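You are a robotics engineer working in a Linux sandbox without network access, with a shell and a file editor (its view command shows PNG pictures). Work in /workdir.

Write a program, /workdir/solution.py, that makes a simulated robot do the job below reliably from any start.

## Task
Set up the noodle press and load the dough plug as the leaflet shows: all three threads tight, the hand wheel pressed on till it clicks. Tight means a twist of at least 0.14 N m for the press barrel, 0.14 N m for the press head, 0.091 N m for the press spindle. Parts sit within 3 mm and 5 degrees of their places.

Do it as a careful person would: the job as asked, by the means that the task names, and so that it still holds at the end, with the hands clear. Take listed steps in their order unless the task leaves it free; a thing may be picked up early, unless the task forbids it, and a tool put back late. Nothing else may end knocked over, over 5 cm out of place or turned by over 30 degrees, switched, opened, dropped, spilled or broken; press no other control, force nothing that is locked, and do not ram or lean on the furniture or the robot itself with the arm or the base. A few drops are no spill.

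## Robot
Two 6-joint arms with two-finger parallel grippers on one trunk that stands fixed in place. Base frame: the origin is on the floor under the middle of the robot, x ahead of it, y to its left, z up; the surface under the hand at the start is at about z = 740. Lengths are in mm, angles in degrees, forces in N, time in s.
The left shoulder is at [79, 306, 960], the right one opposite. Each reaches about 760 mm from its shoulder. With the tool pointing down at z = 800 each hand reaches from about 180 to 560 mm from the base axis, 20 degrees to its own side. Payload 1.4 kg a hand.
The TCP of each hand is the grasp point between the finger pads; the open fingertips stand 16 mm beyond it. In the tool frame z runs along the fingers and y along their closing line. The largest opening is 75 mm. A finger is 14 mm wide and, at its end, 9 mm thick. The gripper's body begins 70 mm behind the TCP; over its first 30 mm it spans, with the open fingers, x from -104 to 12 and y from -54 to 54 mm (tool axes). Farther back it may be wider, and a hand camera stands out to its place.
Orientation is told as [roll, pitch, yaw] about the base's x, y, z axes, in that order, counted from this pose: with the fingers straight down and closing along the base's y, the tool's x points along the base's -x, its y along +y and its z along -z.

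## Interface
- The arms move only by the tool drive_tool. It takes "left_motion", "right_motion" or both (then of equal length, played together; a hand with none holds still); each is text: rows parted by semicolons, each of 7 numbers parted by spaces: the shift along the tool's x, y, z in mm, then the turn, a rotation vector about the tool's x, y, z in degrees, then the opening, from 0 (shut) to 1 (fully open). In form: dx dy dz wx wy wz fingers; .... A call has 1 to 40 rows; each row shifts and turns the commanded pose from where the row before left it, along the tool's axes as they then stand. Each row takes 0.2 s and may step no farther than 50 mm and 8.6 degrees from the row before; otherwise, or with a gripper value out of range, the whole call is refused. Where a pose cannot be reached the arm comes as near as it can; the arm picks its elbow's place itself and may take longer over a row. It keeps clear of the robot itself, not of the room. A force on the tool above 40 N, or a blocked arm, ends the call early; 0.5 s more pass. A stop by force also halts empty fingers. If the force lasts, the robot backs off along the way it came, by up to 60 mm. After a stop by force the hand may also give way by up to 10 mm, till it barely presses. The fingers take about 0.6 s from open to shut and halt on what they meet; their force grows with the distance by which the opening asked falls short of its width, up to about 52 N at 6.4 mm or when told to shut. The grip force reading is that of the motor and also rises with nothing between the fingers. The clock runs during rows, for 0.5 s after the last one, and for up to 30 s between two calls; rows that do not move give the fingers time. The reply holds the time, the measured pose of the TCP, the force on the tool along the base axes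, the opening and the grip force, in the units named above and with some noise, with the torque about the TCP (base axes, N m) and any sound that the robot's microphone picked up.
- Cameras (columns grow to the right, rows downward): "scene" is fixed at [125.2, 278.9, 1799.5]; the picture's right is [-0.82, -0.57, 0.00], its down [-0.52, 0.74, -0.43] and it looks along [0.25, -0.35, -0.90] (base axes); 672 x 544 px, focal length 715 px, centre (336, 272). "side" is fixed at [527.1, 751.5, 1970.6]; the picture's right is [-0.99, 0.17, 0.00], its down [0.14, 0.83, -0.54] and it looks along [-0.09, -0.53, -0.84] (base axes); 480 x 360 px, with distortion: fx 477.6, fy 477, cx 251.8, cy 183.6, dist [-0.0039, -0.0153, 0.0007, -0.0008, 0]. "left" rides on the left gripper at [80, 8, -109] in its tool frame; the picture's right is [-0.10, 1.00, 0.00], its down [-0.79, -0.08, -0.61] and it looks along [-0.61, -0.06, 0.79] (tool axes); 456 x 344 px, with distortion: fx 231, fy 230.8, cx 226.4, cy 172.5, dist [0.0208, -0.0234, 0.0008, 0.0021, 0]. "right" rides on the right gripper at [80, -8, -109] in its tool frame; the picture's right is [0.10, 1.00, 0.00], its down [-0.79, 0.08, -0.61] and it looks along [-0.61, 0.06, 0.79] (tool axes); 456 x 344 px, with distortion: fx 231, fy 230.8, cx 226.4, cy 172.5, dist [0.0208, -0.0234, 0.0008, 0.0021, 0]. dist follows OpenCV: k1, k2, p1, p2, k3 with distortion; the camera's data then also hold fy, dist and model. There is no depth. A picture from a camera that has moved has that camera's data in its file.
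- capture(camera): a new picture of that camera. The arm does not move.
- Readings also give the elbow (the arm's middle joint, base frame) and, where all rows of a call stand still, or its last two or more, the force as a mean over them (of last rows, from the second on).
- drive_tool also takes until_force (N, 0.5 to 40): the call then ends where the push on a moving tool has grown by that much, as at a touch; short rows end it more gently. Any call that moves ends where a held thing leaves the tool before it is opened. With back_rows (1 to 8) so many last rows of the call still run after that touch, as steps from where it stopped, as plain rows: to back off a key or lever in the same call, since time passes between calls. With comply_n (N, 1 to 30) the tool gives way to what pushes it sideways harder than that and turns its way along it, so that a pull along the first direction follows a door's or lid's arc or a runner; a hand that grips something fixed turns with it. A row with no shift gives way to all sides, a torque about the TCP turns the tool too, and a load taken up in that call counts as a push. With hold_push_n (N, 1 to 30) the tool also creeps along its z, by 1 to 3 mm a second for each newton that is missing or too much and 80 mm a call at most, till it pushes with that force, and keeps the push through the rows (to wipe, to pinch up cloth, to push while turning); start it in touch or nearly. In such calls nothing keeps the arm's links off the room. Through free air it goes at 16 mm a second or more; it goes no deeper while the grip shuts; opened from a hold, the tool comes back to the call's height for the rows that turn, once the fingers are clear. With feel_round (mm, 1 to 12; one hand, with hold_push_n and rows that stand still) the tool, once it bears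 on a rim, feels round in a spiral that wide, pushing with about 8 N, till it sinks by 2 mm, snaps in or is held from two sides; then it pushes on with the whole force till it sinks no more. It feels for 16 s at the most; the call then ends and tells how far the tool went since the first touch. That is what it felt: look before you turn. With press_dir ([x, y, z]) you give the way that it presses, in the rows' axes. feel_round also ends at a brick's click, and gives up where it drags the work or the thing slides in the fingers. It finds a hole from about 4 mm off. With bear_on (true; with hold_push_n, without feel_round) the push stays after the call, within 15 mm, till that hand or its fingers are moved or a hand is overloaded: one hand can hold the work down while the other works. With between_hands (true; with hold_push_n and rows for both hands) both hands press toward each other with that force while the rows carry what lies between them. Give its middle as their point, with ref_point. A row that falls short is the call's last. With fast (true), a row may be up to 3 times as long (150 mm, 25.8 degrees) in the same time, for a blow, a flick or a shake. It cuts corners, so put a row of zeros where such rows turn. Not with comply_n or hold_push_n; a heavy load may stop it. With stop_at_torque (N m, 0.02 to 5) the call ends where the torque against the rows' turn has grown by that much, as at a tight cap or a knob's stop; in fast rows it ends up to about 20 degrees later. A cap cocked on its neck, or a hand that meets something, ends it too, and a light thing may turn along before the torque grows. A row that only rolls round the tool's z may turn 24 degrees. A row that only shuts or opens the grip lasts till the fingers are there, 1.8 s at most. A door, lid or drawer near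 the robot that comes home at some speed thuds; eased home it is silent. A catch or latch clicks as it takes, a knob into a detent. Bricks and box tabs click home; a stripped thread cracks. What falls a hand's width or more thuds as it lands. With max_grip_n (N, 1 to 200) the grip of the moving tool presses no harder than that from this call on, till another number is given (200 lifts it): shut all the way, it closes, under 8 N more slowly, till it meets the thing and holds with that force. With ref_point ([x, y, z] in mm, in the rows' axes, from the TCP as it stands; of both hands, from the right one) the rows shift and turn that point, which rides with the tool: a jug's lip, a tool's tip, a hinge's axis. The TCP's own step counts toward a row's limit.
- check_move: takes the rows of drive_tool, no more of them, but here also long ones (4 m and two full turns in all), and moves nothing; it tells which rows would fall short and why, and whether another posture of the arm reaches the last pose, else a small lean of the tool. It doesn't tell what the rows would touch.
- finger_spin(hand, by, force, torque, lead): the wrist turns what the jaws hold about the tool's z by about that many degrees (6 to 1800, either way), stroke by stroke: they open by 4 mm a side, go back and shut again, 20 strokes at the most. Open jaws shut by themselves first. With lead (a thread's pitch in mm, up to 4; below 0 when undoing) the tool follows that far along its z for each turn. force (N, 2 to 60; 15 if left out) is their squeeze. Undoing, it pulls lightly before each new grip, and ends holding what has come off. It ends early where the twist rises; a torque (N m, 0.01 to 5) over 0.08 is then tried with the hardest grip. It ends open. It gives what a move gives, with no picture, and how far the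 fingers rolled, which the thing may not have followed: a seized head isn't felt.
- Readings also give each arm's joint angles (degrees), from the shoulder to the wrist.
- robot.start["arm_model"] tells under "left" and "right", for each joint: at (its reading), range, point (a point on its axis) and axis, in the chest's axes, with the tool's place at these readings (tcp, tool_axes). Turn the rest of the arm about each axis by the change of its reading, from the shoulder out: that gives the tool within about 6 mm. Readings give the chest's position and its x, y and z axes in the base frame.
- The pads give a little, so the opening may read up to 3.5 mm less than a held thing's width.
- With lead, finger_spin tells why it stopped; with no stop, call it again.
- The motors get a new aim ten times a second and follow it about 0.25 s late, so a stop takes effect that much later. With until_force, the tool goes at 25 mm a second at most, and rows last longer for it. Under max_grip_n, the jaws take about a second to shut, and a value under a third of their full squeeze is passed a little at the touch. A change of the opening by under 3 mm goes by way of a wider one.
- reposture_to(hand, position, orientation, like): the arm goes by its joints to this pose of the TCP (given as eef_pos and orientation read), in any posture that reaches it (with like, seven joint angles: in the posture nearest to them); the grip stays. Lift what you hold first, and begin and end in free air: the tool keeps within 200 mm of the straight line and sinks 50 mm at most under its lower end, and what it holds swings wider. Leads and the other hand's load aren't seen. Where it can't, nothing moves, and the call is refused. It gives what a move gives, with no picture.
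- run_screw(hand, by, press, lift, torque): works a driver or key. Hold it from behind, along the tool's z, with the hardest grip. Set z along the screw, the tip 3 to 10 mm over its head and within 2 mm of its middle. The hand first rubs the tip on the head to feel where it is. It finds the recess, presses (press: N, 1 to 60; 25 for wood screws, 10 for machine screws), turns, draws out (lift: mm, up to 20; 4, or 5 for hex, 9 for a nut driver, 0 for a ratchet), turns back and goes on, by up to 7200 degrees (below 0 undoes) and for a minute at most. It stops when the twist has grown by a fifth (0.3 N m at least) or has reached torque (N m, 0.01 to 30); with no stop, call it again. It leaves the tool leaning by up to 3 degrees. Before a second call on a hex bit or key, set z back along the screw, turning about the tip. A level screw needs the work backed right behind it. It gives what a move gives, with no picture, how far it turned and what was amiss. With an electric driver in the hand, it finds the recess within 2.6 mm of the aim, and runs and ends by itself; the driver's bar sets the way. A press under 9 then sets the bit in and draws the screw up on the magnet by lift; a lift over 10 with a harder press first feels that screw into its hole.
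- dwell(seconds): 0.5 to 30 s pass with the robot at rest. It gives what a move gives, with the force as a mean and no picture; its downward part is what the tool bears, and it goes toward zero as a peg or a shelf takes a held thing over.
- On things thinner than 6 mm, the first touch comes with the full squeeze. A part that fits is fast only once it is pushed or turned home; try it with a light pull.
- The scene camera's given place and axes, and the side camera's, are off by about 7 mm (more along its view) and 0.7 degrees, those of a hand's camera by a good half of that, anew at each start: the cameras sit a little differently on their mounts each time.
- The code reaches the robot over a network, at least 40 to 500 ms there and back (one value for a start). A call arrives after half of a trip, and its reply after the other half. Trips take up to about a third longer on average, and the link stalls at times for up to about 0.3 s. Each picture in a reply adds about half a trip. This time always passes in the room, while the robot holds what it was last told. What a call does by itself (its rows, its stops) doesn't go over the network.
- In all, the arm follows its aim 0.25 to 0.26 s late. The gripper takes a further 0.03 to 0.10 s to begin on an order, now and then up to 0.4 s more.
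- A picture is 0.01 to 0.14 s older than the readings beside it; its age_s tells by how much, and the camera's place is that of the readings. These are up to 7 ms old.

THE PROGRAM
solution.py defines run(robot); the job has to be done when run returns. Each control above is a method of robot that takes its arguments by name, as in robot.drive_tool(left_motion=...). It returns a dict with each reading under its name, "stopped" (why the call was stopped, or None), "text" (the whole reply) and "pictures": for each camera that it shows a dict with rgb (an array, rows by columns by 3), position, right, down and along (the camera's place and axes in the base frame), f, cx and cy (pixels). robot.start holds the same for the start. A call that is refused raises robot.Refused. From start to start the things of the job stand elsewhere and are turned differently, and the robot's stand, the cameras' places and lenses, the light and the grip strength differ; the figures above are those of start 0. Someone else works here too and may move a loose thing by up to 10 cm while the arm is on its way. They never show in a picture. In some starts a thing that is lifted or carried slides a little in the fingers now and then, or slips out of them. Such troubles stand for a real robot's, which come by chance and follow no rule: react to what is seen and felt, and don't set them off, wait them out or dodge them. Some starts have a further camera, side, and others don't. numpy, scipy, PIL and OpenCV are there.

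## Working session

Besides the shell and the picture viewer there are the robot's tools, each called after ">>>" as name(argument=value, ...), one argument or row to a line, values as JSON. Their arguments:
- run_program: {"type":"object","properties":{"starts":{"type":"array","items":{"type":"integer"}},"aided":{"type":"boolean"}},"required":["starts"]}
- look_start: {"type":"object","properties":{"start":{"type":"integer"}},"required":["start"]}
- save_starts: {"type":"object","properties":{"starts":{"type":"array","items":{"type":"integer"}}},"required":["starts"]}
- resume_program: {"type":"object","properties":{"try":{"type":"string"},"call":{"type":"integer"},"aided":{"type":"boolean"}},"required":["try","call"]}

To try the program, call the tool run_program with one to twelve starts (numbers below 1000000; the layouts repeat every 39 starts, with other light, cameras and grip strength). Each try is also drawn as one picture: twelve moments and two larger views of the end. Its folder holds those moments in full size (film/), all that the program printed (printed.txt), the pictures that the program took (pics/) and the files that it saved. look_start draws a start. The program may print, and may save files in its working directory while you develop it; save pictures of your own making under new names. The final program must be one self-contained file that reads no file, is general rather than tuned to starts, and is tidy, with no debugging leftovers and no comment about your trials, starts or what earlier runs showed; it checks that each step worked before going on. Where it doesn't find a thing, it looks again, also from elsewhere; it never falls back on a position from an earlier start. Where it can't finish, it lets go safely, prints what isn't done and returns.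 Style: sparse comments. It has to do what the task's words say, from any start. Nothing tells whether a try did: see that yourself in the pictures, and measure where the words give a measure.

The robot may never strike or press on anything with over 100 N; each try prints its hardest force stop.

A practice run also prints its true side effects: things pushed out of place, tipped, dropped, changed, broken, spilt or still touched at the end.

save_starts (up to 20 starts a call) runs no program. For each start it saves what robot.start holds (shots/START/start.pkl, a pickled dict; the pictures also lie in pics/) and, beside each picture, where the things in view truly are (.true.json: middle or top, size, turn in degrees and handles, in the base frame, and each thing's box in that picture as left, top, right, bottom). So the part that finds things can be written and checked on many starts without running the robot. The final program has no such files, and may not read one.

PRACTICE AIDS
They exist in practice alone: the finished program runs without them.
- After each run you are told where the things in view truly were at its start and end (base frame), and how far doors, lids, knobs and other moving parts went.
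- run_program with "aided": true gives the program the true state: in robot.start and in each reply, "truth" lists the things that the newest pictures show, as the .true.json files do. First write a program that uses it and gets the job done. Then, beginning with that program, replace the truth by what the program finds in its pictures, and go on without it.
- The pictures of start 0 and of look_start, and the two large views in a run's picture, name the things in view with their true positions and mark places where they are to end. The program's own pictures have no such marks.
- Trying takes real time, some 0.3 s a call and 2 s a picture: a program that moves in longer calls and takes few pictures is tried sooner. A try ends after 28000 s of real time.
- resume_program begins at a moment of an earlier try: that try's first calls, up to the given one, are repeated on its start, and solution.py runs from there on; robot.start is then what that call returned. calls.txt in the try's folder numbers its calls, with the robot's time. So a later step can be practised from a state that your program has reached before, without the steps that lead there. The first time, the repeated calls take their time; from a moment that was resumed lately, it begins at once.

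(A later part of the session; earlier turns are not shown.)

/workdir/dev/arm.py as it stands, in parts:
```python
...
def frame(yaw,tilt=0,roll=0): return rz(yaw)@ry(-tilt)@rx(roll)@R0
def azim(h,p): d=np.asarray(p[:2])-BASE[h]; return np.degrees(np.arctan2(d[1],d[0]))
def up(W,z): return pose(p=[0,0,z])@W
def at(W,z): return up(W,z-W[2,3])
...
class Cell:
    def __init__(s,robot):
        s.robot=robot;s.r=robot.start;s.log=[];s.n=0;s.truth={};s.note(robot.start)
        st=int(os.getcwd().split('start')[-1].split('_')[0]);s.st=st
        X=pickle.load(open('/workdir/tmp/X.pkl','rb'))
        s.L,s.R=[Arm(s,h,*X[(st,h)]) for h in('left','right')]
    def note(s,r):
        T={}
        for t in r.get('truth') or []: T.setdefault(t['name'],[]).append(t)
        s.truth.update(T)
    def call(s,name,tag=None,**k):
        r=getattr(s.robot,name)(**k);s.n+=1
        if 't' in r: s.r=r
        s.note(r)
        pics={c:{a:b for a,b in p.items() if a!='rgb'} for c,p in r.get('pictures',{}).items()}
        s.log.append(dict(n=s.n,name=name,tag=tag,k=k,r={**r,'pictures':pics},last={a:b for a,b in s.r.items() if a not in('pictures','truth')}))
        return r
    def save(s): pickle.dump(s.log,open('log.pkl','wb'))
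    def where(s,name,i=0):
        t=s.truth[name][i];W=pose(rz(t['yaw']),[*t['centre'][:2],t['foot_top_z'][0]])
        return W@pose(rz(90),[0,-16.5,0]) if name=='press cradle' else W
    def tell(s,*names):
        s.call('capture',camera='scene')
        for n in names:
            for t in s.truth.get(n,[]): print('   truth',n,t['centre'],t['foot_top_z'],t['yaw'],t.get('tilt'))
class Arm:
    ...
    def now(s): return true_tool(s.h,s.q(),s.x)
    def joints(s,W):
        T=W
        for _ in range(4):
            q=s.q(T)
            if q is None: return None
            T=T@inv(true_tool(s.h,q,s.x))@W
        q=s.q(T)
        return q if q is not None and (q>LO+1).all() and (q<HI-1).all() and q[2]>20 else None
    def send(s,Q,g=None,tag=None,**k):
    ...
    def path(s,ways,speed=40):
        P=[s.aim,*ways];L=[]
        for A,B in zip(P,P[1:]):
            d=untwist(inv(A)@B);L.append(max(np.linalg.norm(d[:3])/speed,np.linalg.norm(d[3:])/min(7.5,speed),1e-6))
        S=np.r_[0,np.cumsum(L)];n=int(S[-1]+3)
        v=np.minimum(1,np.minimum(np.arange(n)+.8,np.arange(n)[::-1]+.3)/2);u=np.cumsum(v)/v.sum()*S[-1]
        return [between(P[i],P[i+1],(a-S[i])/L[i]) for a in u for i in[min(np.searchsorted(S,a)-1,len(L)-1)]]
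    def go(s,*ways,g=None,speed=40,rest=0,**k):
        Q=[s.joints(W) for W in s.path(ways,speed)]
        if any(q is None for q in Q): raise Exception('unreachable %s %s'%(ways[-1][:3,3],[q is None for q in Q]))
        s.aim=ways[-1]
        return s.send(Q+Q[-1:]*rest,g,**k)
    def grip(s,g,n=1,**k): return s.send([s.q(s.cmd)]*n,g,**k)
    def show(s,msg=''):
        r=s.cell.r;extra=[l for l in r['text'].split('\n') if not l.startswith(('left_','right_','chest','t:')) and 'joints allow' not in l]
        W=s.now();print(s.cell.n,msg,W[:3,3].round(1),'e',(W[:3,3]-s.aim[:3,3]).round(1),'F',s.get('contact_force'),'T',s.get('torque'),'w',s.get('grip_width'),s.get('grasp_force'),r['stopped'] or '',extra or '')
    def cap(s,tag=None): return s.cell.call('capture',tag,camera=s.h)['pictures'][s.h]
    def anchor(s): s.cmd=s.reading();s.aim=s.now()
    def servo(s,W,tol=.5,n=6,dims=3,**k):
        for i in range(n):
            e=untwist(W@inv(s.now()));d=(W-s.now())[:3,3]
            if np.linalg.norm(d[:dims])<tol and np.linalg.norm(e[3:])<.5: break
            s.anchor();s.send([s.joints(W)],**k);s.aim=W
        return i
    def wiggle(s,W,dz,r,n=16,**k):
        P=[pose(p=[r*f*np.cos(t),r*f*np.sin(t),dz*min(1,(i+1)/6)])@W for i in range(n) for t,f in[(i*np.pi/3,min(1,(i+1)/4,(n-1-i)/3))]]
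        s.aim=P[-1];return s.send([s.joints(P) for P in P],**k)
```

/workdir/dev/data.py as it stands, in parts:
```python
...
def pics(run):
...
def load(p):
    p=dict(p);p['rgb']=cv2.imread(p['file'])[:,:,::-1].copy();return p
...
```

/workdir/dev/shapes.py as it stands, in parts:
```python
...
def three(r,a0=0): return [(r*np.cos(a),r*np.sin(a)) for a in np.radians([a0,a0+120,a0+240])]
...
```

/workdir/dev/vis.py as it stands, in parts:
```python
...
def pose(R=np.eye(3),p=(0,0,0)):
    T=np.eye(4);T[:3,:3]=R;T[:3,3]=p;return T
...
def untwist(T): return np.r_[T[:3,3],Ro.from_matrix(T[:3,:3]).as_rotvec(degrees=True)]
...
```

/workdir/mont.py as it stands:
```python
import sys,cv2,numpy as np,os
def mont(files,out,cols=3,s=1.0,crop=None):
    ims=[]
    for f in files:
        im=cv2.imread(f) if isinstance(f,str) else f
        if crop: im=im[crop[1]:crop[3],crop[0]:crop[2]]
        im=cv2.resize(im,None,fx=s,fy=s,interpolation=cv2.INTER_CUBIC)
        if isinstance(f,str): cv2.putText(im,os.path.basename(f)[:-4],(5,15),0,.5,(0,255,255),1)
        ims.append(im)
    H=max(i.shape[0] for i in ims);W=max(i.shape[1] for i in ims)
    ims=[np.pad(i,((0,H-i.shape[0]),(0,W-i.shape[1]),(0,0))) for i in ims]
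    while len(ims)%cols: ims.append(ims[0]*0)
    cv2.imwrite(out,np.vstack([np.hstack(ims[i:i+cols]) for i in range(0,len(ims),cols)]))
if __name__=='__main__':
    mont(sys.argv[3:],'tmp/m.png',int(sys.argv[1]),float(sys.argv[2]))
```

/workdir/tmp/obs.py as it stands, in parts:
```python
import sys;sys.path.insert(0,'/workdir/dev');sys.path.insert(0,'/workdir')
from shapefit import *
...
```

>>> run_program(
  starts=[3],
  aided=true,
)

```text
start 3: the program ran to its end; ended at 149 s after 138 calls; force stops 0; side effects: none; picture: runs/009_start3/film.png
truly, at the start (base frame, mm): press foot middle [300.0, -40.0, 756.0], turned 88.0 degrees; noodle dish middle [294.0, 192.0, 754.0], turned 100.0 degrees; press leg middle [470.0, 243.0, 790.0], turned -99.0 degrees; press leg middle [462.0, 194.0, 790.0], turned -99.0 degrees; press leg middle [454.0, 145.0, 790.0], turned -99.0 degrees; press cradle middle [295.0, 343.0, 748.0], turned 20.0 degrees; noodle die middle [448.0, 25.0, 749.0], turned 106.0 degrees; dough plug middle [381.0, -448.0, 760.0], turned -166.0 degrees; piston middle [356.0, -297.0, 755.0], turned -99.0 degrees; press barrel middle [473.0, -350.0, 778.0], turned -48.0 degrees; press head middle [452.0, -129.0, 757.0], turned 126.0 degrees; press spindle middle [351.0, 97.0, 767.0], turned 127.0 degrees; hand wheel middle [324.0, -179.0, 753.0], turned 81.0 degrees; pin rack middle [458.0, 169.0, 753.0], turned -99.0 degrees; dough saucer middle [264.0, -430.0, 747.0], turned -90.0 degrees; leaflet middle [616.0, -20.0, 873.0], turned -90.0 degrees
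truly, at the end (base frame, mm): press foot middle [300.0, -40.0, 756.0], turned 88.0 degrees; noodle dish middle [314.0, -45.0, 772.0], turned 82.0 degrees; press leg middle [234.0, -38.0, 798.0], turned -151.0 degrees; press leg middle [331.0, -98.0, 798.0], turned -139.0 degrees; press leg middle [335.0, 16.0, 798.0], turned -124.0 degrees; press cradle middle [295.0, 343.0, 748.0], turned 20.0 degrees; noodle die middle [448.0, 25.0, 749.0], turned 106.0 degrees; dough plug middle [381.0, -448.0, 760.0], turned -166.0 degrees; piston middle [356.0, -297.0, 755.0], turned -99.0 degrees; press barrel middle [473.0, -350.0, 778.0], turned -48.0 degrees; press head middle [452.0, -129.0, 757.0], turned 126.0 degrees; press spindle middle [351.0, 97.0, 767.0], turned 127.0 degrees; hand wheel middle [324.0, -179.0, 753.0], turned 81.0 degrees; dough saucer middle [264.0, -430.0, 747.0], turned -90.0 degrees; pin rack middle [458.0, 169.0, 753.0], turned -99.0 degrees; leaflet middle [616.0, -20.0, 873.0], turned -90.0 degrees
   truth press foot [300.0, -40.0, 756.0] [740.0, 772.0] 88.0 0
43 at leg [469.7 242.3 814.1] e [-0.3 -0.7  0.1] F [-1.1, 1.6, -0.1] T [-0.02, -0.02, 0.03] w 33.5 0.0  
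45 gripped [471.7 241.7 816.7] e [ 1.7 -1.3  2.7] F [1.1, -0.1, 0.7] T [-0.04, 0.01, 0.01] w 10.7 26.6  
47 lift [470.8 241.8 858.1] e [-0.9  0.1 -3.6] F [-7.0, 1.9, -2.2] T [0.02, -0.02, 0.0] w 10.7 27.1  
61 near [234.7 -39.8 846.7] e [0.7 0.  0.9] F [-3.8, 6.6, -1.4] T [-0.05, 0.04, -0.08] w 10.7 26.6  
62 down [234.9 -43.5 839.6] e [ 1.  -3.7 19.8] F [0.3, -1.0, 10.0] T [0.17, 0.07, -0.04] w 10.7 27.3  
63 wig [235.1 -42.9 839.5] e [ 1.1 -3.  22.8] F [-0.6, 0.6, 9.7] T [0.11, 0.14, 0.01] w 10.7 27.4  
   truth press leg [234.0, -38.0, 798.0] [754.0, 843.0] -151.0 0
   truth press leg [462.0, 194.0, 790.0] [746.0, 835.0] -99.0 0
   truth press leg [454.0, 144.0, 790.0] [746.0, 835.0] -99.0 0
81 at leg [461.9 193.4 813.8] e [-0.1 -0.6 -0.2] F [-0.9, 1.0, 0.8] T [-0.02, 0.02, 0.01] w 33.9 0.0  
83 gripped [461.6 193.9 814.5] e [-0.4 -0.1  0.5] F [0.7, -0.1, 0.0] T [0.0, 0.05, -0.01] w 11.1 28.2  
85 lift [458.9 194.3 856. ] e [-2.7  0.3 -3.5] F [-0.1, 0.2, -0.8] T [0.0, -0.03, 0.01] w 11.1 28.2  
98 near [330.8 -98.3 843.6] e [ 0.2 -0.2  0.1] F [-0.5, 2.0, 0.9] T [0.05, 0.02, -0.02] w 11.1 28.1  
99 down [331.5 -99.  820.6] e [ 0.9 -0.9  3.1] F [-0.3, 0.2, 0.7] T [-0.03, -0.05, 0.01] w 11.1 28.2  
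100 wig [331.3 -98.5 820.4] e [ 0.7 -0.4  5.9] F [0.3, 0.9, 2.2] T [0.01, 0.01, -0.02] w 11.1 28.0  
   truth press leg [234.0, -38.0, 798.0] [754.0, 843.0] -151.0 0
   truth press leg [331.0, -98.0, 798.0] [754.0, 843.0] -139.0 0
   truth press leg [454.0, 144.0, 790.0] [746.0, 835.0] -99.0 0
115 at leg [454.6 144.5 814.9] e [ 0.6 -0.5  0.9] F [7.5, -2.0, -0.9] T [-0.03, -0.02, -0.02] w 34.2 0.0  
117 gripped [453.4 145.4 815.9] e [-0.6  0.4  1.9] F [-0.6, 0.9, 0.2] T [0.01, 0.01, -0.01] w 10.8 26.4  
119 lift [452.4 145.6 858.1] e [-1.   0.3 -2.8] F [4.9, -2.0, -1.9] T [-0.01, 0.0, 0.02] w 10.8 26.5  
132 near [334.3  16.6 844.8] e [-0.3  0.  -0.1] F [-0.1, 0.5, -0.4] T [-0.02, 0.0, 0.01] w 10.8 26.3  
133 down [334.8  15.5 822.3] e [ 0.3 -1.1  3.4] F [0.5, 0.1, 0.7] T [0.02, -0.03, -0.03] w 10.8 26.1  
134 wig [334.8  16.  822.2] e [ 0.3 -0.6  6.3] F [0.5, -0.8, 2.0] T [0.01, 0.03, -0.01] w 10.8 26.8  
   truth press leg [234.0, -38.0, 798.0] [754.0, 843.0] -151.0 0
   truth press leg [331.0, -98.0, 798.0] [754.0, 843.0] -139.0 0
   truth press leg [335.0, 16.0, 798.0] [754.0, 843.0] -124.0 0
```

```bash
cd /workdir; head -12 runs/009_start3/printed.txt; cat > tmp/show.py <<'E'
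import sys;sys.path.insert(0,'/workdir/dev');sys.path.insert(0,'/workdir')
from data import *
from mont import mont
run=glob.glob('runs/'+sys.argv[1]+'*')[0];cols=int(sys.argv[2]);sc=float(sys.argv[3]);pats=sys.argv[4:]
P=[p for p in pics(run) if p['tag'] and any(k in p['tag'] for k in pats)]
ims=[]
for p in P[:12]:
    im=cv2.imread(p['file'])[::-1,::-1].copy();im=(255*(im/255)**.8).astype(np.uint8);cv2.putText(im,'%d %s'%(p['n'],p['tag']),(5,335),0,.6,(0,255,255),1);ims.append(im)
mont(ims,'tmp/m.png',cols,sc)
E
python tmp/show.py 009 3 1 dish 'leg held' 'leg over'
```

```text
11 at dish [311.6 227.9 768. ] e [ 0.8 -0.4  1. ] F [-0.4, 0.5, 0.8] T [0.01, 0.03, 0.01] w 34.1 0.0  
13 gripped [311.1 226.7 772.8] e [ 0.3 -1.7  5.8] F [0.5, 0.8, 4.8] T [-0.28, 0.09, -0.03] w 8.8 24.2  
15 lift [310.7 226.3 821.2] e [-0.4 -0.3 -1.7] F [0.7, 0.4, -1.4] T [0.01, 0.03, -0.05] w 5.7 26.1  
   truth noodle dish [305.0, 190.0, 796.0] [765.0, 828.0] 114.0 17
   truth noodle dish [310.0, -46.0, 787.0] [754.0, 819.0] 85.0 18
25 down [333.7 -20.9 801. ] e [ 1.6 -2.4 18.2] F [0.9, -0.5, 3.5] T [-0.12, 0.06, -0.05] w 5.8 26.5  
   truth noodle dish [312.0, -48.0, 777.0] [746.0, 808.0] 84.0 17
   truth noodle dish [314.0, -45.0, 772.0] [751.0, 794.0] 82.0 8
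   truth press foot [300.0, -40.0, 756.0] [740.0, 772.0] 88.0 0
43 at leg [469.7 242.3 814.1] e [-0.3 -0.7  0.1] F [-1.1, 1.6, -0.1] T [-0.02, -0.02, 0.03] w 33.5 0.0  
45 gripped [471.7 241.7 816.7] e [ 1.7 -1.3  2.7] F [1.1, -0.1, 0.7] T [-0.04, 0.01, 0.01] w 10.7 26.6  
47 lift [470.8 241.8 858.1] e [-0.9  0.1 -3.6] F [-7.0, 1.9, -2.2] T [0.02, -0.02, 0.0] w 10.7 27.1  
```

View /workdir/tmp/m.png

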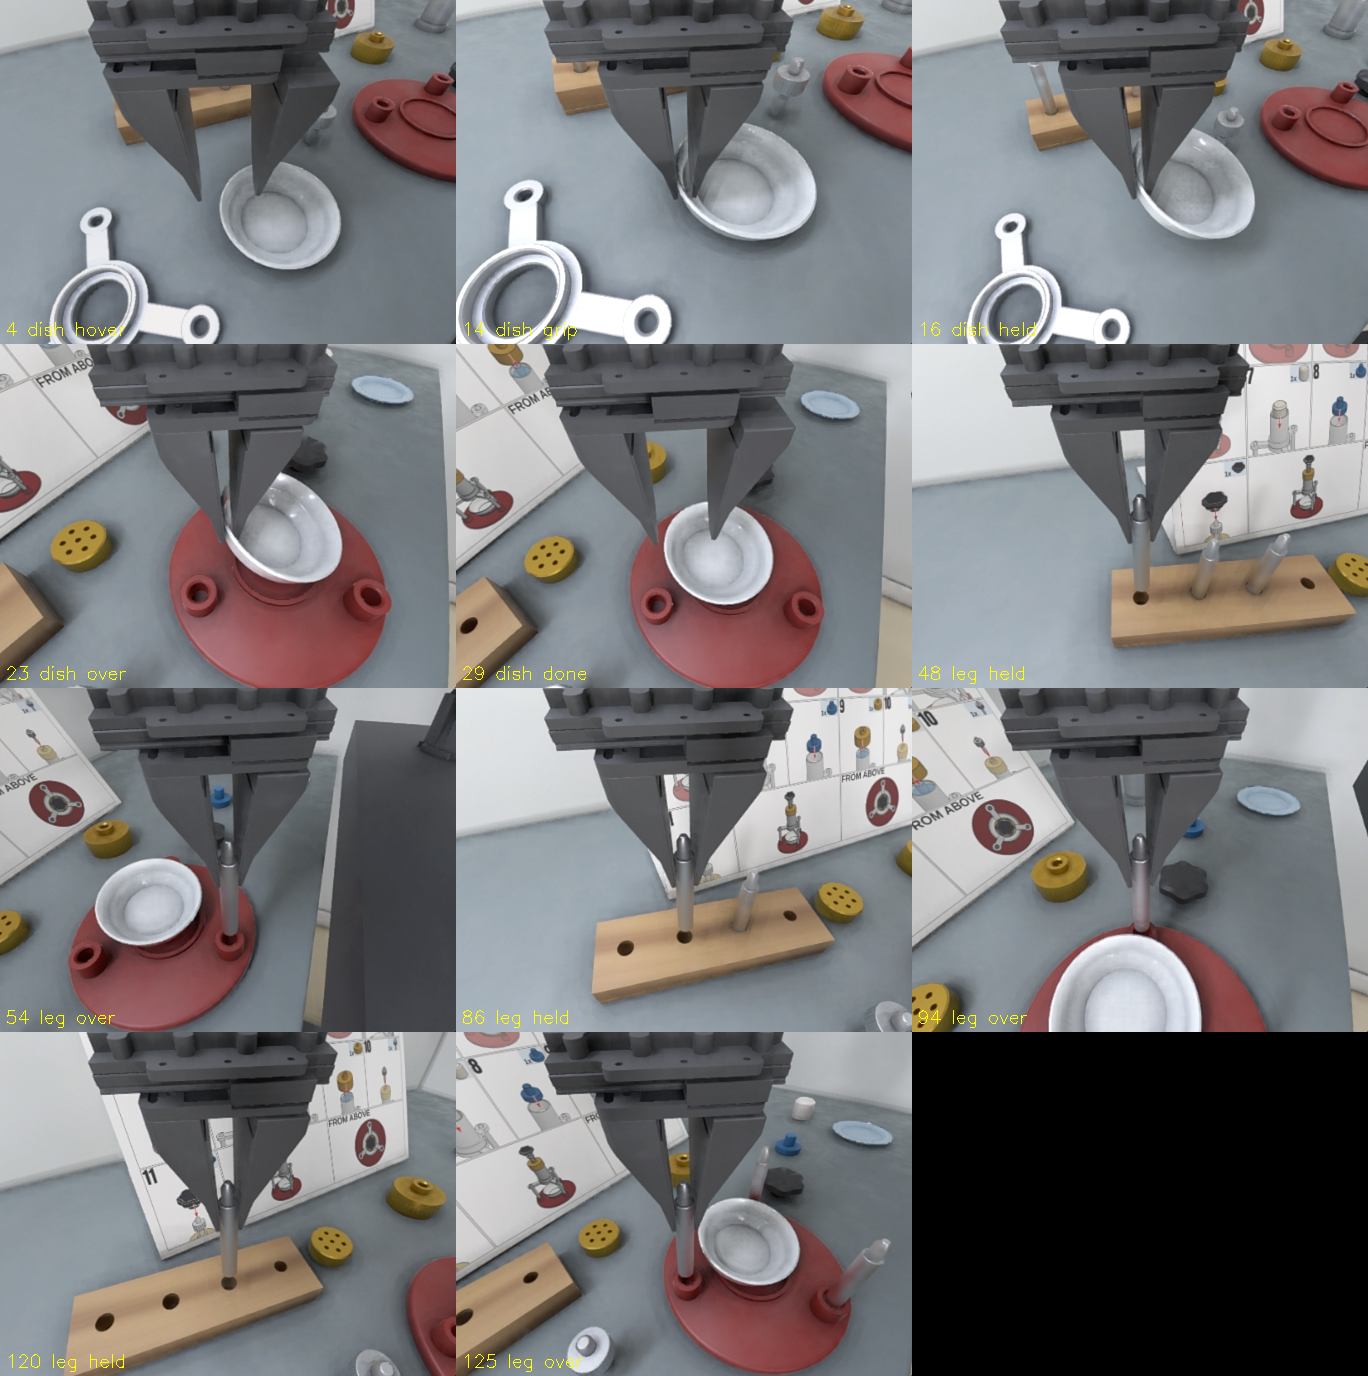

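```bash
cd /workdir; cat > dev/ex.py <<'E'
from arm import *
def travel(a,W,z=900,**k):
    a.anchor();a.go(at(a.aim,max(z,a.aim[2,3])),at(W,max(z,W[2,3])),W,**k)
def pick(a,O,G,g,force,tag,hov=45,z=900,lift=45):
    W=O@G
    travel(a,up(W,hov),z,g=g);a.servo(up(W,hov),1);a.cap(tag+' hover')
    a.go(up(W,3),speed=15);a.servo(W);N=a.now()
    a.grip(0,max_grip_n=force);a.grip(0,3);a.show('gripped '+tag)
    a.go(up(W,lift),speed=12);a.cap(tag+' held')
    return inv(N)@O
def place(a,P,depth,tag,z=900,over=6):
    travel(a,up(P,depth+10),z);a.servo(up(P,depth+10));a.cap(tag+' over')
    a.go(up(P,depth+3),speed=4);a.servo(up(P,depth+2),.4)
    a.go(up(P,-over+2),speed=4);a.show('down');a.wiggle(P,-over,2);a.show('wig')
def leave(a,g,tag,z=50):
    a.anchor();a.grip(g);a.go(up(a.aim,z),speed=15);a.cap(tag+' done')
def facing(a,W,dz=0,yaw=0): return pose(rz(azim(a.h,W[:3,3])+yaw),W[:3,3]+[0,0,dz])
E
cat > solution.py <<'E'
import sys;sys.path.insert(0,'/workdir/dev')
from ex import *
def run(robot):
    c=Cell(robot)
    try: main(c)
    finally: c.save()
def main(c):
    a=c.L
    c.R.go(pose(frame(-20),[300,-380,960]))
    F=c.where('press foot')
    H=pick(a,facing(a,c.where('noodle dish')),pose(frame(0,0,-18),[0,43,28]),.35,25,'dish');c.tell('noodle dish')
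    place(a,facing(a,F,14)@inv(H),4,'dish',850);leave(a,.35,'dish');c.tell('noodle dish')
    legs=[c.where('press leg',i) for i in range(3)]
    for L,s in zip(legs,three(66,90)):
        H=pick(a,facing(a,L),pose(frame(0,10),[0,0,68]),.45,30,'leg')
        place(a,facing(a,F@pose(p=[*s,14]))@inv(H),18,'leg',930);leave(a,.4,'leg')
    c.tell('press leg')
    C=c.where('press cradle')@pose(p=[1.5,-1.4,0]);O=facing(a,C)
    H=pick(a,O,pose(frame(0,0),[0,0,25]),1,40,'cradle');c.tell('press cradle');H=H@inv(O)@C
    T=min((F@pose(rz(90+120*k),[0,0,90]) for k in range(3)),key=lambda T:abs(untwist(inv(facing(a,F))@T@inv(C)@O)[5]))
    place(a,T@inv(H),13,'cradle',900);leave(a,1,'cradle');c.tell('press cradle')
    a.go(pose(frame(20),[300,380,960]))
    a=c.R
    H=pick(a,facing(a,c.where('noodle die')),pose(frame(0,15),[0,0,23]),.9,30,'die');c.tell('noodle die')
    place(a,facing(a,F,99)@inv(H),8,'die',900);leave(a,.9,'die');c.tell('noodle die')
    H=pick(a,facing(a,c.where('press barrel')),pose(frame(0,0),[0,0,62]),1,40,'barrel',lift=60);c.tell('press barrel')
    place(a,facing(a,F,98)@inv(H),19,'barrel',950,over=3);c.tell('press barrel','press cradle','noodle die')
E
```

```text
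(no output)
```

>>> run_program(
  starts=[3],
  aided=true,
)

```text
start 3: the program ran to its end; ended at 280 s after 247 calls; force stops 0; side effects: np barrel is still touched; picture: runs/010_start3/film.png
truly, at the start (base frame, mm): press foot middle [300.0, -40.0, 756.0], turned 88.0 degrees; noodle dish middle [294.0, 192.0, 754.0], turned 100.0 degrees; press leg middle [470.0, 243.0, 790.0], turned -99.0 degrees; press leg middle [462.0, 194.0, 790.0], turned -99.0 degrees; press leg middle [454.0, 145.0, 790.0], turned -99.0 degrees; press cradle middle [295.0, 343.0, 748.0], turned 20.0 degrees; noodle die middle [448.0, 25.0, 749.0], turned 106.0 degrees; dough plug middle [381.0, -448.0, 760.0], turned -166.0 degrees; piston middle [356.0, -297.0, 755.0], turned -99.0 degrees; press barrel middle [473.0, -350.0, 778.0], turned -48.0 degrees; press head middle [452.0, -129.0, 757.0], turned 126.0 degrees; press spindle middle [351.0, 97.0, 767.0], turned 127.0 degrees; hand wheel middle [324.0, -179.0, 753.0], turned 81.0 degrees; pin rack middle [458.0, 169.0, 753.0], turned -99.0 degrees; dough saucer middle [264.0, -430.0, 747.0], turned -90.0 degrees; leaflet middle [616.0, -20.0, 873.0], turned -90.0 degrees
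truly, at the end (base frame, mm): press foot middle [300.0, -40.0, 756.0], turned 88.0 degrees; noodle dish middle [301.0, -39.0, 768.0], turned 72.0 degrees; press leg middle [234.0, -37.0, 798.0], turned -154.0 degrees; press leg middle [331.0, -99.0, 798.0], turned -140.0 degrees; press leg middle [335.0, 15.0, 798.0], turned -124.0 degrees; press cradle middle [355.0, 328.0, 748.0], turned 19.0 degrees; noodle die middle [303.0, -37.0, 768.0], turned 113.0 degrees; dough plug middle [381.0, -448.0, 760.0], turned -166.0 degrees; piston middle [356.0, -297.0, 755.0], turned -99.0 degrees; press barrel middle [299.0, -40.0, 871.0], turned 6.0 degrees; press head middle [452.0, -129.0, 757.0], turned 126.0 degrees; press spindle middle [351.0, 97.0, 767.0], turned 127.0 degrees; hand wheel middle [324.0, -179.0, 753.0], turned 81.0 degrees; pot cap middle [334.0, 505.0, 745.0], turned -90.0 degrees; chilli paste pot middle [244.0, 505.0, 753.0], turned -90.0 degrees; thumb nut middle [439.0, 510.0, 748.0], turned -90.0 degrees
wn [234.4 -38.5 821.3] e [ 0.8 -0.7  3.7] F [-0.1, -0.3, 2.9] T [0.02, 0.0, 0.04] w 11.0 27.3  
67 wig [233.9 -38.6 821. ] e [ 0.3 -0.8  5.4] F [-2.4, 6.4, 2.5] T [-0.05, -0.01, -0.02] w 11.0 27.1  
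86 gripped leg [462.5 193.3 815. ] e [ 0.5 -0.7  1. ] F [-0.8, 0.2, 0.0] T [-0.01, -0.02, 0.03] w 10.6 25.8  
99 down [331.8 -99.2 822.2] e [ 0.5 -0.5  4.4] F [-0.3, -0.1, 0.5] T [0.01, -0.02, 0.03] w 10.6 26.4  
100 wig [332.7 -99.8 821.1] e [ 1.5 -1.1  5.3] F [0.6, -2.5, 1.4] T [0.06, 0.02, 0.0] w 10.6 26.5  
120 gripped leg [452.9 146.5 813. ] e [-1.1  1.5 -1. ] F [-8.3, 3.1, -0.3] T [0.0, -0.04, -0.01] w 11.2 31.5  
138 down [334.8  16.9 820.1] e [1.2 0.2 3.6] F [4.6, -4.7, 0.8] T [0.08, -0.01, 0.05] w 11.2 31.6  
139 wig [334.5  16.6 819.7] e [ 0.9 -0.1  5.2] F [0.4, -1.2, 2.3] T [0.05, 0.03, -0.01] w 11.2 31.2  
   truth press leg [234.0, -37.0, 798.0] [754.0, 843.0] -154.0 0
   truth press leg [331.0, -99.0, 798.0] [754.0, 843.0] -140.0 0
   truth press leg [335.0, 15.0, 798.0] [754.0, 843.0] -124.0 0
158 gripped cradle [301.2 329.4 765.4] e [-0.3  0.   0.4] F [-0.2, -0.8, -0.7] T [-0.01, 0.01, -0.01] w 0.0 13.4  
   truth press cradle [355.0, 328.0, 748.0] [740.0, 757.0] 19.0 0
177 down [299.3 -40.2 852.4] e [-0.6 -0.5  1.6] F [-0.4, -0.3, -0.3] T [-0.01, 0.02, -0.03] w 0.0 13.3  
178 wig [298.2 -39.3 846.8] e [-1.7  0.4 -2.1] F [-0.3, 1.3, -0.1] T [0.01, 0.02, -0.01] w 0.0 13.0  
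   truth press cradle [355.0, 328.0, 748.0] [740.0, 757.0] 19.0 0
192 gripped die [447.3  25.2 761.7] e [-0.7  0.2 -1.3] F [-1.9, -2.4, -0.7] T [0.01, -0.01, 0.05] w 41.3 26.1  
   truth noodle die [443.0, 22.0, 781.0] [771.0, 791.0] 106.0 2
210 down [300.4 -39.9 862.2] e [0.3 0.4 3.9] F [-0.2, -0.7, -0.4] T [0.01, 0.02, -0.01] w 41.3 25.9  
211 wig [300.2 -39.6 858.1] e [0.1 0.7 1.9] F [0.2, 1.1, -1.8] T [0.03, 0.02, 0.02] w 41.3 26.2  
   truth noodle die [303.0, -37.0, 768.0] [759.0, 777.0] 113.0 0
229 gripped barrel [ 475.6 -350.1  805.2] e [ 2.6 -0.1  3.2] F [2.8, -0.5, 0.9] T [-0.01, 0.12, 0.02] w 49.2 36.9  
   truth press barrel [472.0, -350.0, 825.0] [786.0, 864.0] -48.0 1
245 down [301.1 -39.7 902.9] e [-0.2  0.1  2.6] F [-0.2, 0.3, -2.9] T [0.03, 0.02, 0.02] w 49.2 37.2  
246 wig [300.1 -38.8 897.9] e [-1.2  0.9 -0.4] F [1.3, 1.1, -2.3] T [0.05, -0.02, -0.01] w 49.2 36.8  
   truth press barrel [299.0, -40.0, 871.0] [833.0, 910.0] 6.0 0
   truth press cradle [355.0, 328.0, 748.0] [740.0, 757.0] 19.0 0
   truth noodle die [303.0, -37.0, 768.0] [759.0, 777.0] 113.0 0
```

```bash
cd /workdir; head -22 runs/010_start3/printed.txt; python tmp/show.py 010 3 1 'dish held' 'dish over' 'cradle held' 'cradle over' 'cradle done' 'die held' 'die over' 'die done' 'barrel over'
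```

```text
16 gripped dish [310.5 229.1 769.8] e [-1.6 -1.9  1.8] F [0.6, -0.4, 1.4] T [-0.06, -0.04, 0.06] w 3.6 26.8  
   truth noodle dish [290.0, 193.0, 794.0] [775.0, 814.0] 102.0 5
35 down [335.6 -15.5 784.9] e [ 0.3 -0.6  7.2] F [-1.4, 1.4, 1.4] T [0.04, -0.03, 0.0] w 3.5 26.0  
36 wig [336.  -16.6 783.9] e [ 0.8 -1.7  8.2] F [2.8, -1.8, 1.7] T [-0.05, -0.07, 0.03] w 3.5 26.7  
   truth noodle dish [301.0, -39.0, 768.0] [754.0, 783.0] 72.0 0
53 gripped leg [470.8 243.2 816.2] e [0.8 0.2 2.2] F [2.1, -0.4, 0.0] T [-0.04, 0.0, 0.0] w 11.0 25.9  
66 down [234.4 -38.5 821.3] e [ 0.8 -0.7  3.7] F [-0.1, -0.3, 2.9] T [0.02, 0.0, 0.04] w 11.0 27.3  
67 wig [233.9 -38.6 821. ] e [ 0.3 -0.8  5.4] F [-2.4, 6.4, 2.5] T [-0.05, -0.01, -0.02] w 11.0 27.1  
86 gripped leg [462.5 193.3 815. ] e [ 0.5 -0.7  1. ] F [-0.8, 0.2, 0.0] T [-0.01, -0.02, 0.03] w 10.6 25.8  
99 down [331.8 -99.2 822.2] e [ 0.5 -0.5  4.4] F [-0.3, -0.1, 0.5] T [0.01, -0.02, 0.03] w 10.6 26.4  
100 wig [332.7 -99.8 821.1] e [ 1.5 -1.1  5.3] F [0.6, -2.5, 1.4] T [0.06, 0.02, 0.0] w 10.6 26.5  
120 gripped leg [452.9 146.5 813. ] e [-1.1  1.5 -1. ] F [-8.3, 3.1, -0.3] T [0.0, -0.04, -0.01] w 11.2 31.5  
138 down [334.8  16.9 820.1] e [1.2 0.2 3.6] F [4.6, -4.7, 0.8] T [0.08, -0.01, 0.05] w 11.2 31.6  
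139 wig [334.5  16.6 819.7] e [ 0.9 -0.1  5.2] F [0.4, -1.2, 2.3] T [0.05, 0.03, -0.01] w 11.2 31.2  
   truth press leg [234.0, -37.0, 798.0] [754.0, 843.0] -154.0 0
   truth press leg [331.0, -99.0, 798.0] [754.0, 843.0] -140.0 0
   truth press leg [335.0, 15.0, 798.0] [754.0, 843.0] -124.0 0
158 gripped cradle [301.2 329.4 765.4] e [-0.3  0.   0.4] F [-0.2, -0.8, -0.7] T [-0.01, 0.01, -0.01] w 0.0 13.4  
   truth press cradle [355.0, 328.0, 748.0] [740.0, 757.0] 19.0 0
177 down [299.3 -40.2 852.4] e [-0.6 -0.5  1.6] F [-0.4, -0.3, -0.3] T [-0.01, 0.02, -0.03] w 0.0 13.3  
178 wig [298.2 -39.3 846.8] e [-1.7  0.4 -2.1] F [-0.3, 1.3, -0.1] T [0.01, 0.02, -0.01] w 0.0 13.0  
   truth press cradle [355.0, 328.0, 748.0] [740.0, 757.0] 19.0 0
```

```bash
cd /workdir; python - <<'E'
import pickle
L=pickle.load(open('runs/010_start3/log.pkl','rb'))
for l in L[135:165]:
    print(l['n'],l['name'],l['tag'],l['last']['t'],l['last']['left_eef_pos'],[t['centre'] for t in l['r'].get('truth') or [] if t['name']=='press cradle'])
E
```

```text
136 drive_tool None 151.7 [334.3, 16.3, 841.7] [[295.0, 343.0, 748.0]]
137 drive_tool None 152.4 [334.6, 16.7, 842.4] [[295.0, 343.0, 748.0]]
138 drive_tool None 154.9 [335.4, 16.1, 823.3] [[295.0, 343.0, 748.0]]
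139 drive_tool None 158.7 [335.1, 15.8, 822.9] [[295.0, 343.0, 748.0]]
140 drive_tool None 159.7 [334.5, 15.4, 822.7] [[295.0, 343.0, 748.0]]
141 drive_tool None 161.5 [335.1, 17.5, 867.4] [[295.0, 343.0, 748.0]]
142 capture leg done 161.5 [335.1, 17.5, 867.4] [[295.0, 343.0, 748.0]]
143 capture None 161.5 [335.1, 17.5, 867.4] [[295.0, 343.0, 748.0]]
144 drive_tool None 165.0 [304.3, 328.4, 811.0] [[334.0, 334.0, 749.0]]
145 drive_tool None 165.8 [301.3, 328.8, 807.1] [[355.0, 328.0, 748.0]]
146 drive_tool None 166.6 [301.1, 328.6, 806.7] [[355.0, 328.0, 748.0]]
147 drive_tool None 167.4 [300.4, 328.9, 807.4] [[355.0, 328.0, 748.0]]
148 drive_tool None 168.2 [301.7, 328.7, 808.7] [[355.0, 328.0, 748.0]]
149 capture cradle hover 168.2 [301.7, 328.7, 808.7] [[355.0, 328.0, 748.0]]
150 drive_tool None 169.9 [304.2, 329.1, 769.5] [[355.0, 328.0, 748.0]]
151 drive_tool None 170.7 [301.0, 327.5, 762.9] [[355.0, 328.0, 748.0]]
152 drive_tool None 171.5 [300.1, 328.5, 762.3] [[355.0, 328.0, 748.0]]
153 drive_tool None 172.3 [301.7, 328.0, 761.6] [[355.0, 328.0, 748.0]]
154 drive_tool None 173.1 [301.2, 328.6, 762.5] [[355.0, 328.0, 748.0]]
155 drive_tool None 173.9 [301.9, 327.6, 762.6] [[355.0, 328.0, 748.0]]
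156 drive_tool None 174.7 [301.1, 328.3, 762.8] [[355.0, 328.0, 748.0]]
157 drive_tool None 177.7 [301.1, 328.3, 763.3] [[355.0, 328.0, 748.0]]
158 drive_tool None 178.9 [301.1, 328.3, 763.3] [[355.0, 328.0, 748.0]]
159 drive_tool None 180.7 [300.0, 328.8, 807.5] [[355.0, 328.0, 748.0]]
160 capture cradle held 180.7 [300.0, 328.8, 807.5] [[355.0, 328.0, 748.0]]
161 capture None 180.7 [300.0, 328.8, 807.5] [[355.0, 328.0, 748.0]]
162 drive_tool None 184.6 [300.7, -38.8, 890.6] [[355.0, 328.0, 748.0]]
163 drive_tool None 185.4 [300.8, -37.3, 881.0] [[355.0, 328.0, 748.0]]
164 drive_tool None 186.2 [300.1, -39.1, 882.5] [[355.0, 328.0, 748.0]]
165 drive_tool None 187.0 [301.5, -38.6, 884.0] [[355.0, 328.0, 748.0]]
```

View /workdir/tmp/m.png

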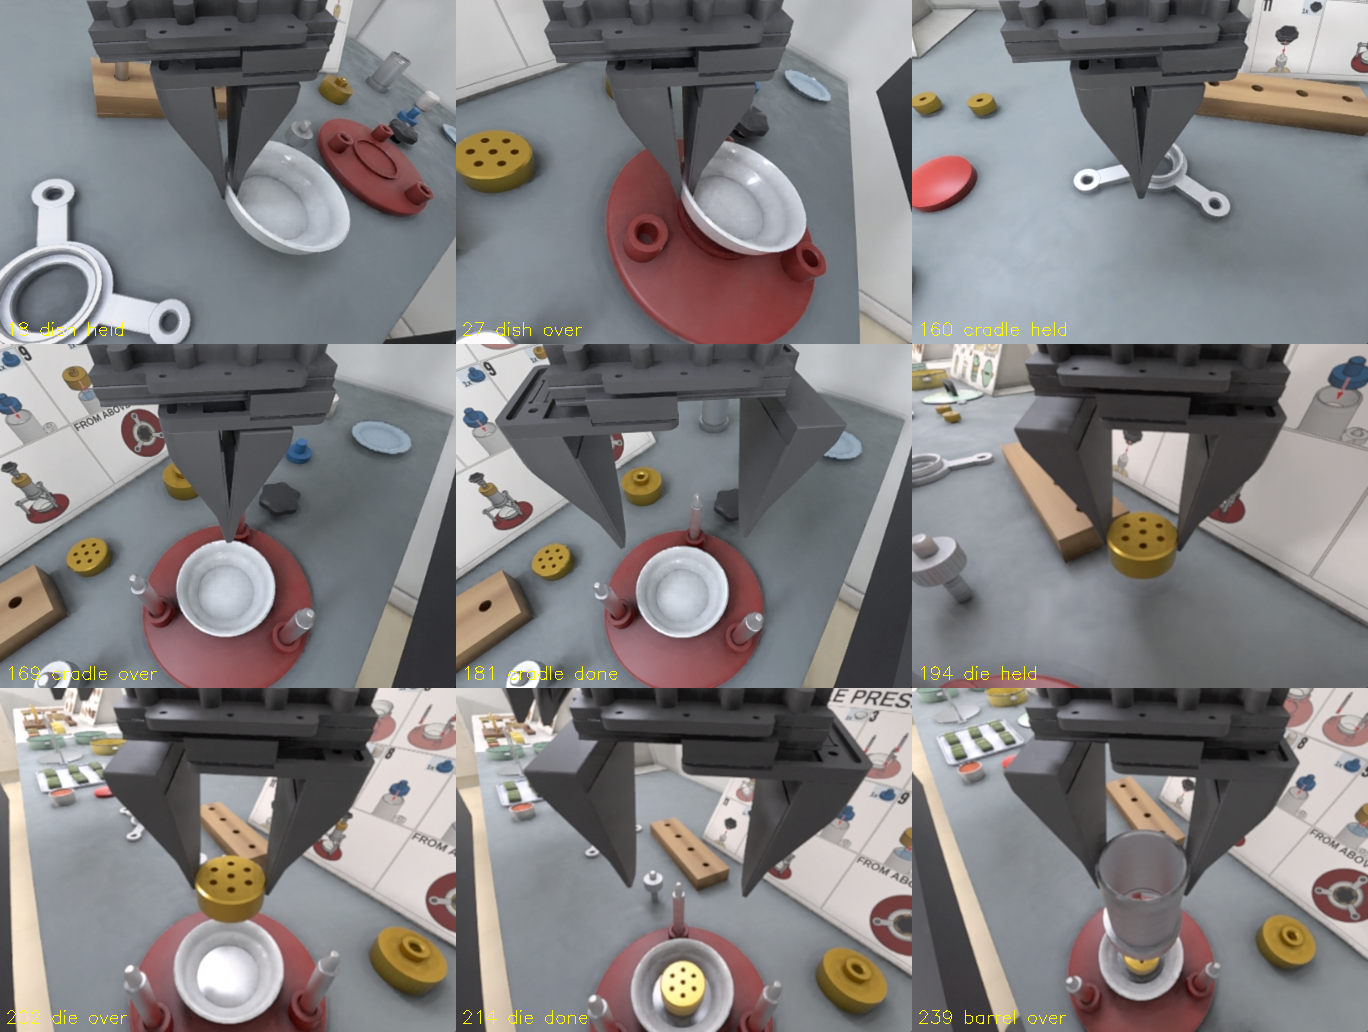

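```bash
cd /workdir; python - <<'E'
s=open('dev/ex.py').read()
s=s.replace('''def pick(a,O,G,g,force,tag,hov=45,z=900,lift=45):
    W=O@G
    travel(a,up(W,hov),z,g=g);a.servo(up(W,hov),1);a.cap(tag+' hover')
''','''def pick(a,name,G,g,force,tag,hov=45,z=900,lift=45,yaw=0,i=0):
    O=None
    while O is None or not np.allclose(O,facing(a,a.cell.where(name,i),0,yaw),atol=1.5):
        z=z if O is None else 0
        O=facing(a,a.cell.where(name,i),0,yaw);W=O@G
        travel(a,up(W,hov),z,g=g);a.servo(up(W,hov),1);a.cap(tag+' hover')
    a.true=inv(O)@a.cell.where(name,i)
''')
open('dev/ex.py','w').write(s)
s=open('dev/arm.py').read()
s=s.replace("W@pose(rz(90),[0,-16.5,0])","W@pose(rz(90),[0,-16.5,0])")
s=s.replace("s.note(robot.start)","s.note(robot.start);s.call('capture',camera='scene')")
open('dev/arm.py','w').write(s)
E
cat > solution.py <<'E'
import sys;sys.path.insert(0,'/workdir/dev')
from ex import *
def run(robot):
    c=Cell(robot)
    try: main(c)
    finally: c.save()
def main(c):
    a=c.L
    F=c.where('press foot')
    H=pick(a,'press cradle',pose(frame(0,0),[0,0,25]),1,40,'cradle');c.tell('press cradle');H=H@a.true
    T=min((F@pose(rz(90+120*k),[0,0,90]) for k in range(3)),key=lambda T:abs(untwist(inv(facing(a,F))@T@inv(a.true))[5]))
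    place(a,T@inv(H),13,'cradle',900);c.tell('press cradle');leave(a,1,'cradle');c.tell('press cradle')
    a.go(pose(frame(20),[300,380,960]))
    a=c.R
    H=pick(a,'noodle die',pose(frame(0,15),[0,0,23]),.9,30,'die');c.tell('noodle die')
    place(a,facing(a,F,99)@inv(H),8,'die',900);c.tell('noodle die');leave(a,.9,'die');c.tell('noodle die')
    H=pick(a,'press barrel',pose(frame(0,0),[0,0,62]),1,40,'barrel',lift=60);c.tell('press barrel')
    place(a,facing(a,F,98)@inv(H),19,'barrel',950,over=3);c.tell('press barrel','press cradle','noodle die')
E
```

```text
(no output)
```

>>> resume_program(
  try="010_start3",
  call=141,
  aided=true,
)

```text
start 3: the program ran to its end; ended at 284 s after 112 calls; force stops 0; side effects: np barrel is still touched; picture: runs/011_start3/film.png
truly, at the start (base frame, mm): press foot middle [300.0, -40.0, 756.0], turned 88.0 degrees; noodle dish middle [294.0, 192.0, 754.0], turned 100.0 degrees; press leg middle [470.0, 243.0, 790.0], turned -99.0 degrees; press leg middle [462.0, 194.0, 790.0], turned -99.0 degrees; press leg middle [454.0, 145.0, 790.0], turned -99.0 degrees; press cradle middle [295.0, 343.0, 748.0], turned 20.0 degrees; noodle die middle [448.0, 25.0, 749.0], turned 106.0 degrees; dough plug middle [381.0, -448.0, 760.0], turned -166.0 degrees; piston middle [356.0, -297.0, 755.0], turned -99.0 degrees; press barrel middle [473.0, -350.0, 778.0], turned -48.0 degrees; press head middle [452.0, -129.0, 757.0], turned 126.0 degrees; press spindle middle [351.0, 97.0, 767.0], turned 127.0 degrees; hand wheel middle [324.0, -179.0, 753.0], turned 81.0 degrees; pin rack middle [458.0, 169.0, 753.0], turned -99.0 degrees; dough saucer middle [264.0, -430.0, 747.0], turned -90.0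 degrees; leaflet middle [616.0, -20.0, 873.0], turned -90.0 degrees
truly, at the end (base frame, mm): press foot middle [300.0, -40.0, 756.0], turned 88.0 degrees; noodle dish middle [308.0, -44.0, 771.0], turned 76.0 degrees; press leg middle [234.0, -38.0, 799.0], turned -154.0 degrees; press leg middle [331.0, -99.0, 799.0], turned -140.0 degrees; press leg middle [335.0, 16.0, 798.0], turned -123.0 degrees; press cradle middle [308.0, -26.0, 837.0], turned -32.0 degrees; noodle die middle [300.0, -40.0, 846.0], turned 113.0 degrees; dough plug middle [381.0, -448.0, 760.0], turned -166.0 degrees; piston middle [356.0, -297.0, 755.0], turned -99.0 degrees; press barrel middle [300.0, -40.0, 882.0], turned 7.0 degrees; press head middle [452.0, -129.0, 757.0], turned 126.0 degrees; press spindle middle [351.0, 97.0, 767.0], turned 127.0 degrees; hand wheel middle [324.0, -179.0, 753.0], turned 81.0 degrees; chilli paste pot middle [244.0, 505.0, 753.0], turned -90.0 degrees; pot cap middle [334.0, 505.0, 745.0], turned -90.0 degrees; thumb nut middle [439.0, 510.0, 748.0], turned -90.0 degrees
22 gripped cradle [359.8 313.  765.6] e [-0.6  0.6  0.6] F [-1.7, -0.5, 3.3] T [0.19, -0.02, 0.0] w 48.0 35.1  
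   truth press cradle [351.0, 327.0, 783.0] [773.0, 793.0] 18.0 1
40 down [299.8 -40.4 853.5] e [-0.8 -0.6  2.2] F [-5.1, 5.9, 0.0] T [-0.01, 0.03, -0.02] w 48.0 36.0  
41 wig [299.8 -40.1 852.7] e [-0.8 -0.3  3.4] F [-6.4, 6.5, 0.0] T [-0.03, 0.03, 0.03] w 48.0 35.7  
   truth press cradle [309.0, -27.0, 838.0] [829.0, 847.0] -33.0 0
   truth press cradle [309.0, -27.0, 837.0] [829.0, 846.0] -32.0 0
64 gripped die [447.9  25.9 760.9] e [-0.1  0.9 -2.1] F [1.4, 1.8, 1.4] T [0.01, 0.11, 0.06] w 41.3 26.3  
   truth noodle die [440.0, 20.0, 778.0] [768.0, 788.0] 106.0 2
74 down [300.8 -39.3 861.8] e [0.3 1.  3.6] F [0.9, 0.3, 1.5] T [-0.04, -0.01, 0.01] w 41.3 26.2  
75 wig [301.2 -39.  861.5] e [0.8 1.3 5.3] F [-0.5, -1.0, 2.4] T [-0.04, 0.02, -0.01] w 41.3 26.0  
   truth noodle die [301.0, -39.0, 850.0] [841.0, 860.0] 113.0 1
   truth noodle die [301.0, -40.0, 846.0] [837.0, 855.0] 113.0 0
93 gripped barrel [ 473.6 -349.9  802.2] e [0.6 0.1 0.2] F [0.0, -0.1, -0.1] T [0.03, -0.03, -0.01] w 49.2 37.9  
   truth press barrel [471.0, -350.0, 828.0] [789.0, 867.0] -48.0 1
110 down [299.2 -39.6 904.8] e [-1.   0.5  6.2] F [4.9, 4.3, 2.1] T [0.02, 0.14, -0.01] w 49.2 37.5  
111 wig [299.4 -39.3 904.4] e [-0.8  0.8  7.8] F [1.4, 1.0, 2.6] T [-0.02, 0.06, 0.03] w 49.2 38.4  
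   truth press barrel [300.0, -40.0, 882.0] [843.0, 920.0] 7.0 0
   truth press cradle [308.0, -26.0, 837.0] [829.0, 846.0] -32.0 0
   truth noodle die [300.0, -40.0, 846.0] [837.0, 855.0] 113.0 0
```

```bash
cd /workdir; python - <<'E'
import pickle
L=pickle.load(open('runs/011_start3/log.pkl','rb'))
p=None
for l in L:
    d=[(t['centre'],t.get('tilt')) for t in l['r'].get('truth') or [] if t['name']=='noodle dish']
    if d and d!=p: print(l['n'],l['tag'],d);p=d
E
tail -8 runs/011_start3/calls.txt | cut -c1-200
cat > solution.py <<'E'
import sys;sys.path.insert(0,'/workdir/dev')
from ex import *
def run(robot):
    c=Cell(robot)
    try: main(c)
    finally: c.save()
def tr(c,*ns): print('     ',[(t['centre'],t['yaw'],t['tilt']) for n in ns for t in c.truth[n]])
def main(c):
    a=c.R;a.g=0
    N=a.now();F=c.where('press foot');print(a.q())
    a.cmd=pose(p=[0,0,-7])@a.cmd;a.aim=up(N,-7)
    def turn(d,dz,**k):
        n=int(abs(d)/8)+1;W=a.aim;C=pose(p=F[:3,3])
        P=[C@pose(rz(d*i/n),[0,0,dz*i/n])@inv(C)@W for i in range(1,n+1)];a.aim=P[-1]
        return a.send([a.joints(W) for W in P],**k)
    for i in range(4):
        for j in range(3):
            r=turn(-30,-.2,stop_at_torque=.25);a.show('turn');tr(c,'press barrel','press foot')
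            if r['stopped']: break
        if r['stopped']: break
        a.anchor();a.grip(.85);turn(150 if i==0 else 90,0);a.servo(a.aim,1);a.grip(0);a.anchor();a.go(up(a.aim,-5));a.show('regrip')
E
```

```text
1 None [([308.0, -44.0, 771.0], 6)]
246 274.1 s drive_tool
247 274.9 s drive_tool
248 275.7 s drive_tool
249 276.7 s drive_tool
250 277.5 s drive_tool
251 279.7 s drive_tool
252 283.5 s drive_tool
253 283.6 s capture
```

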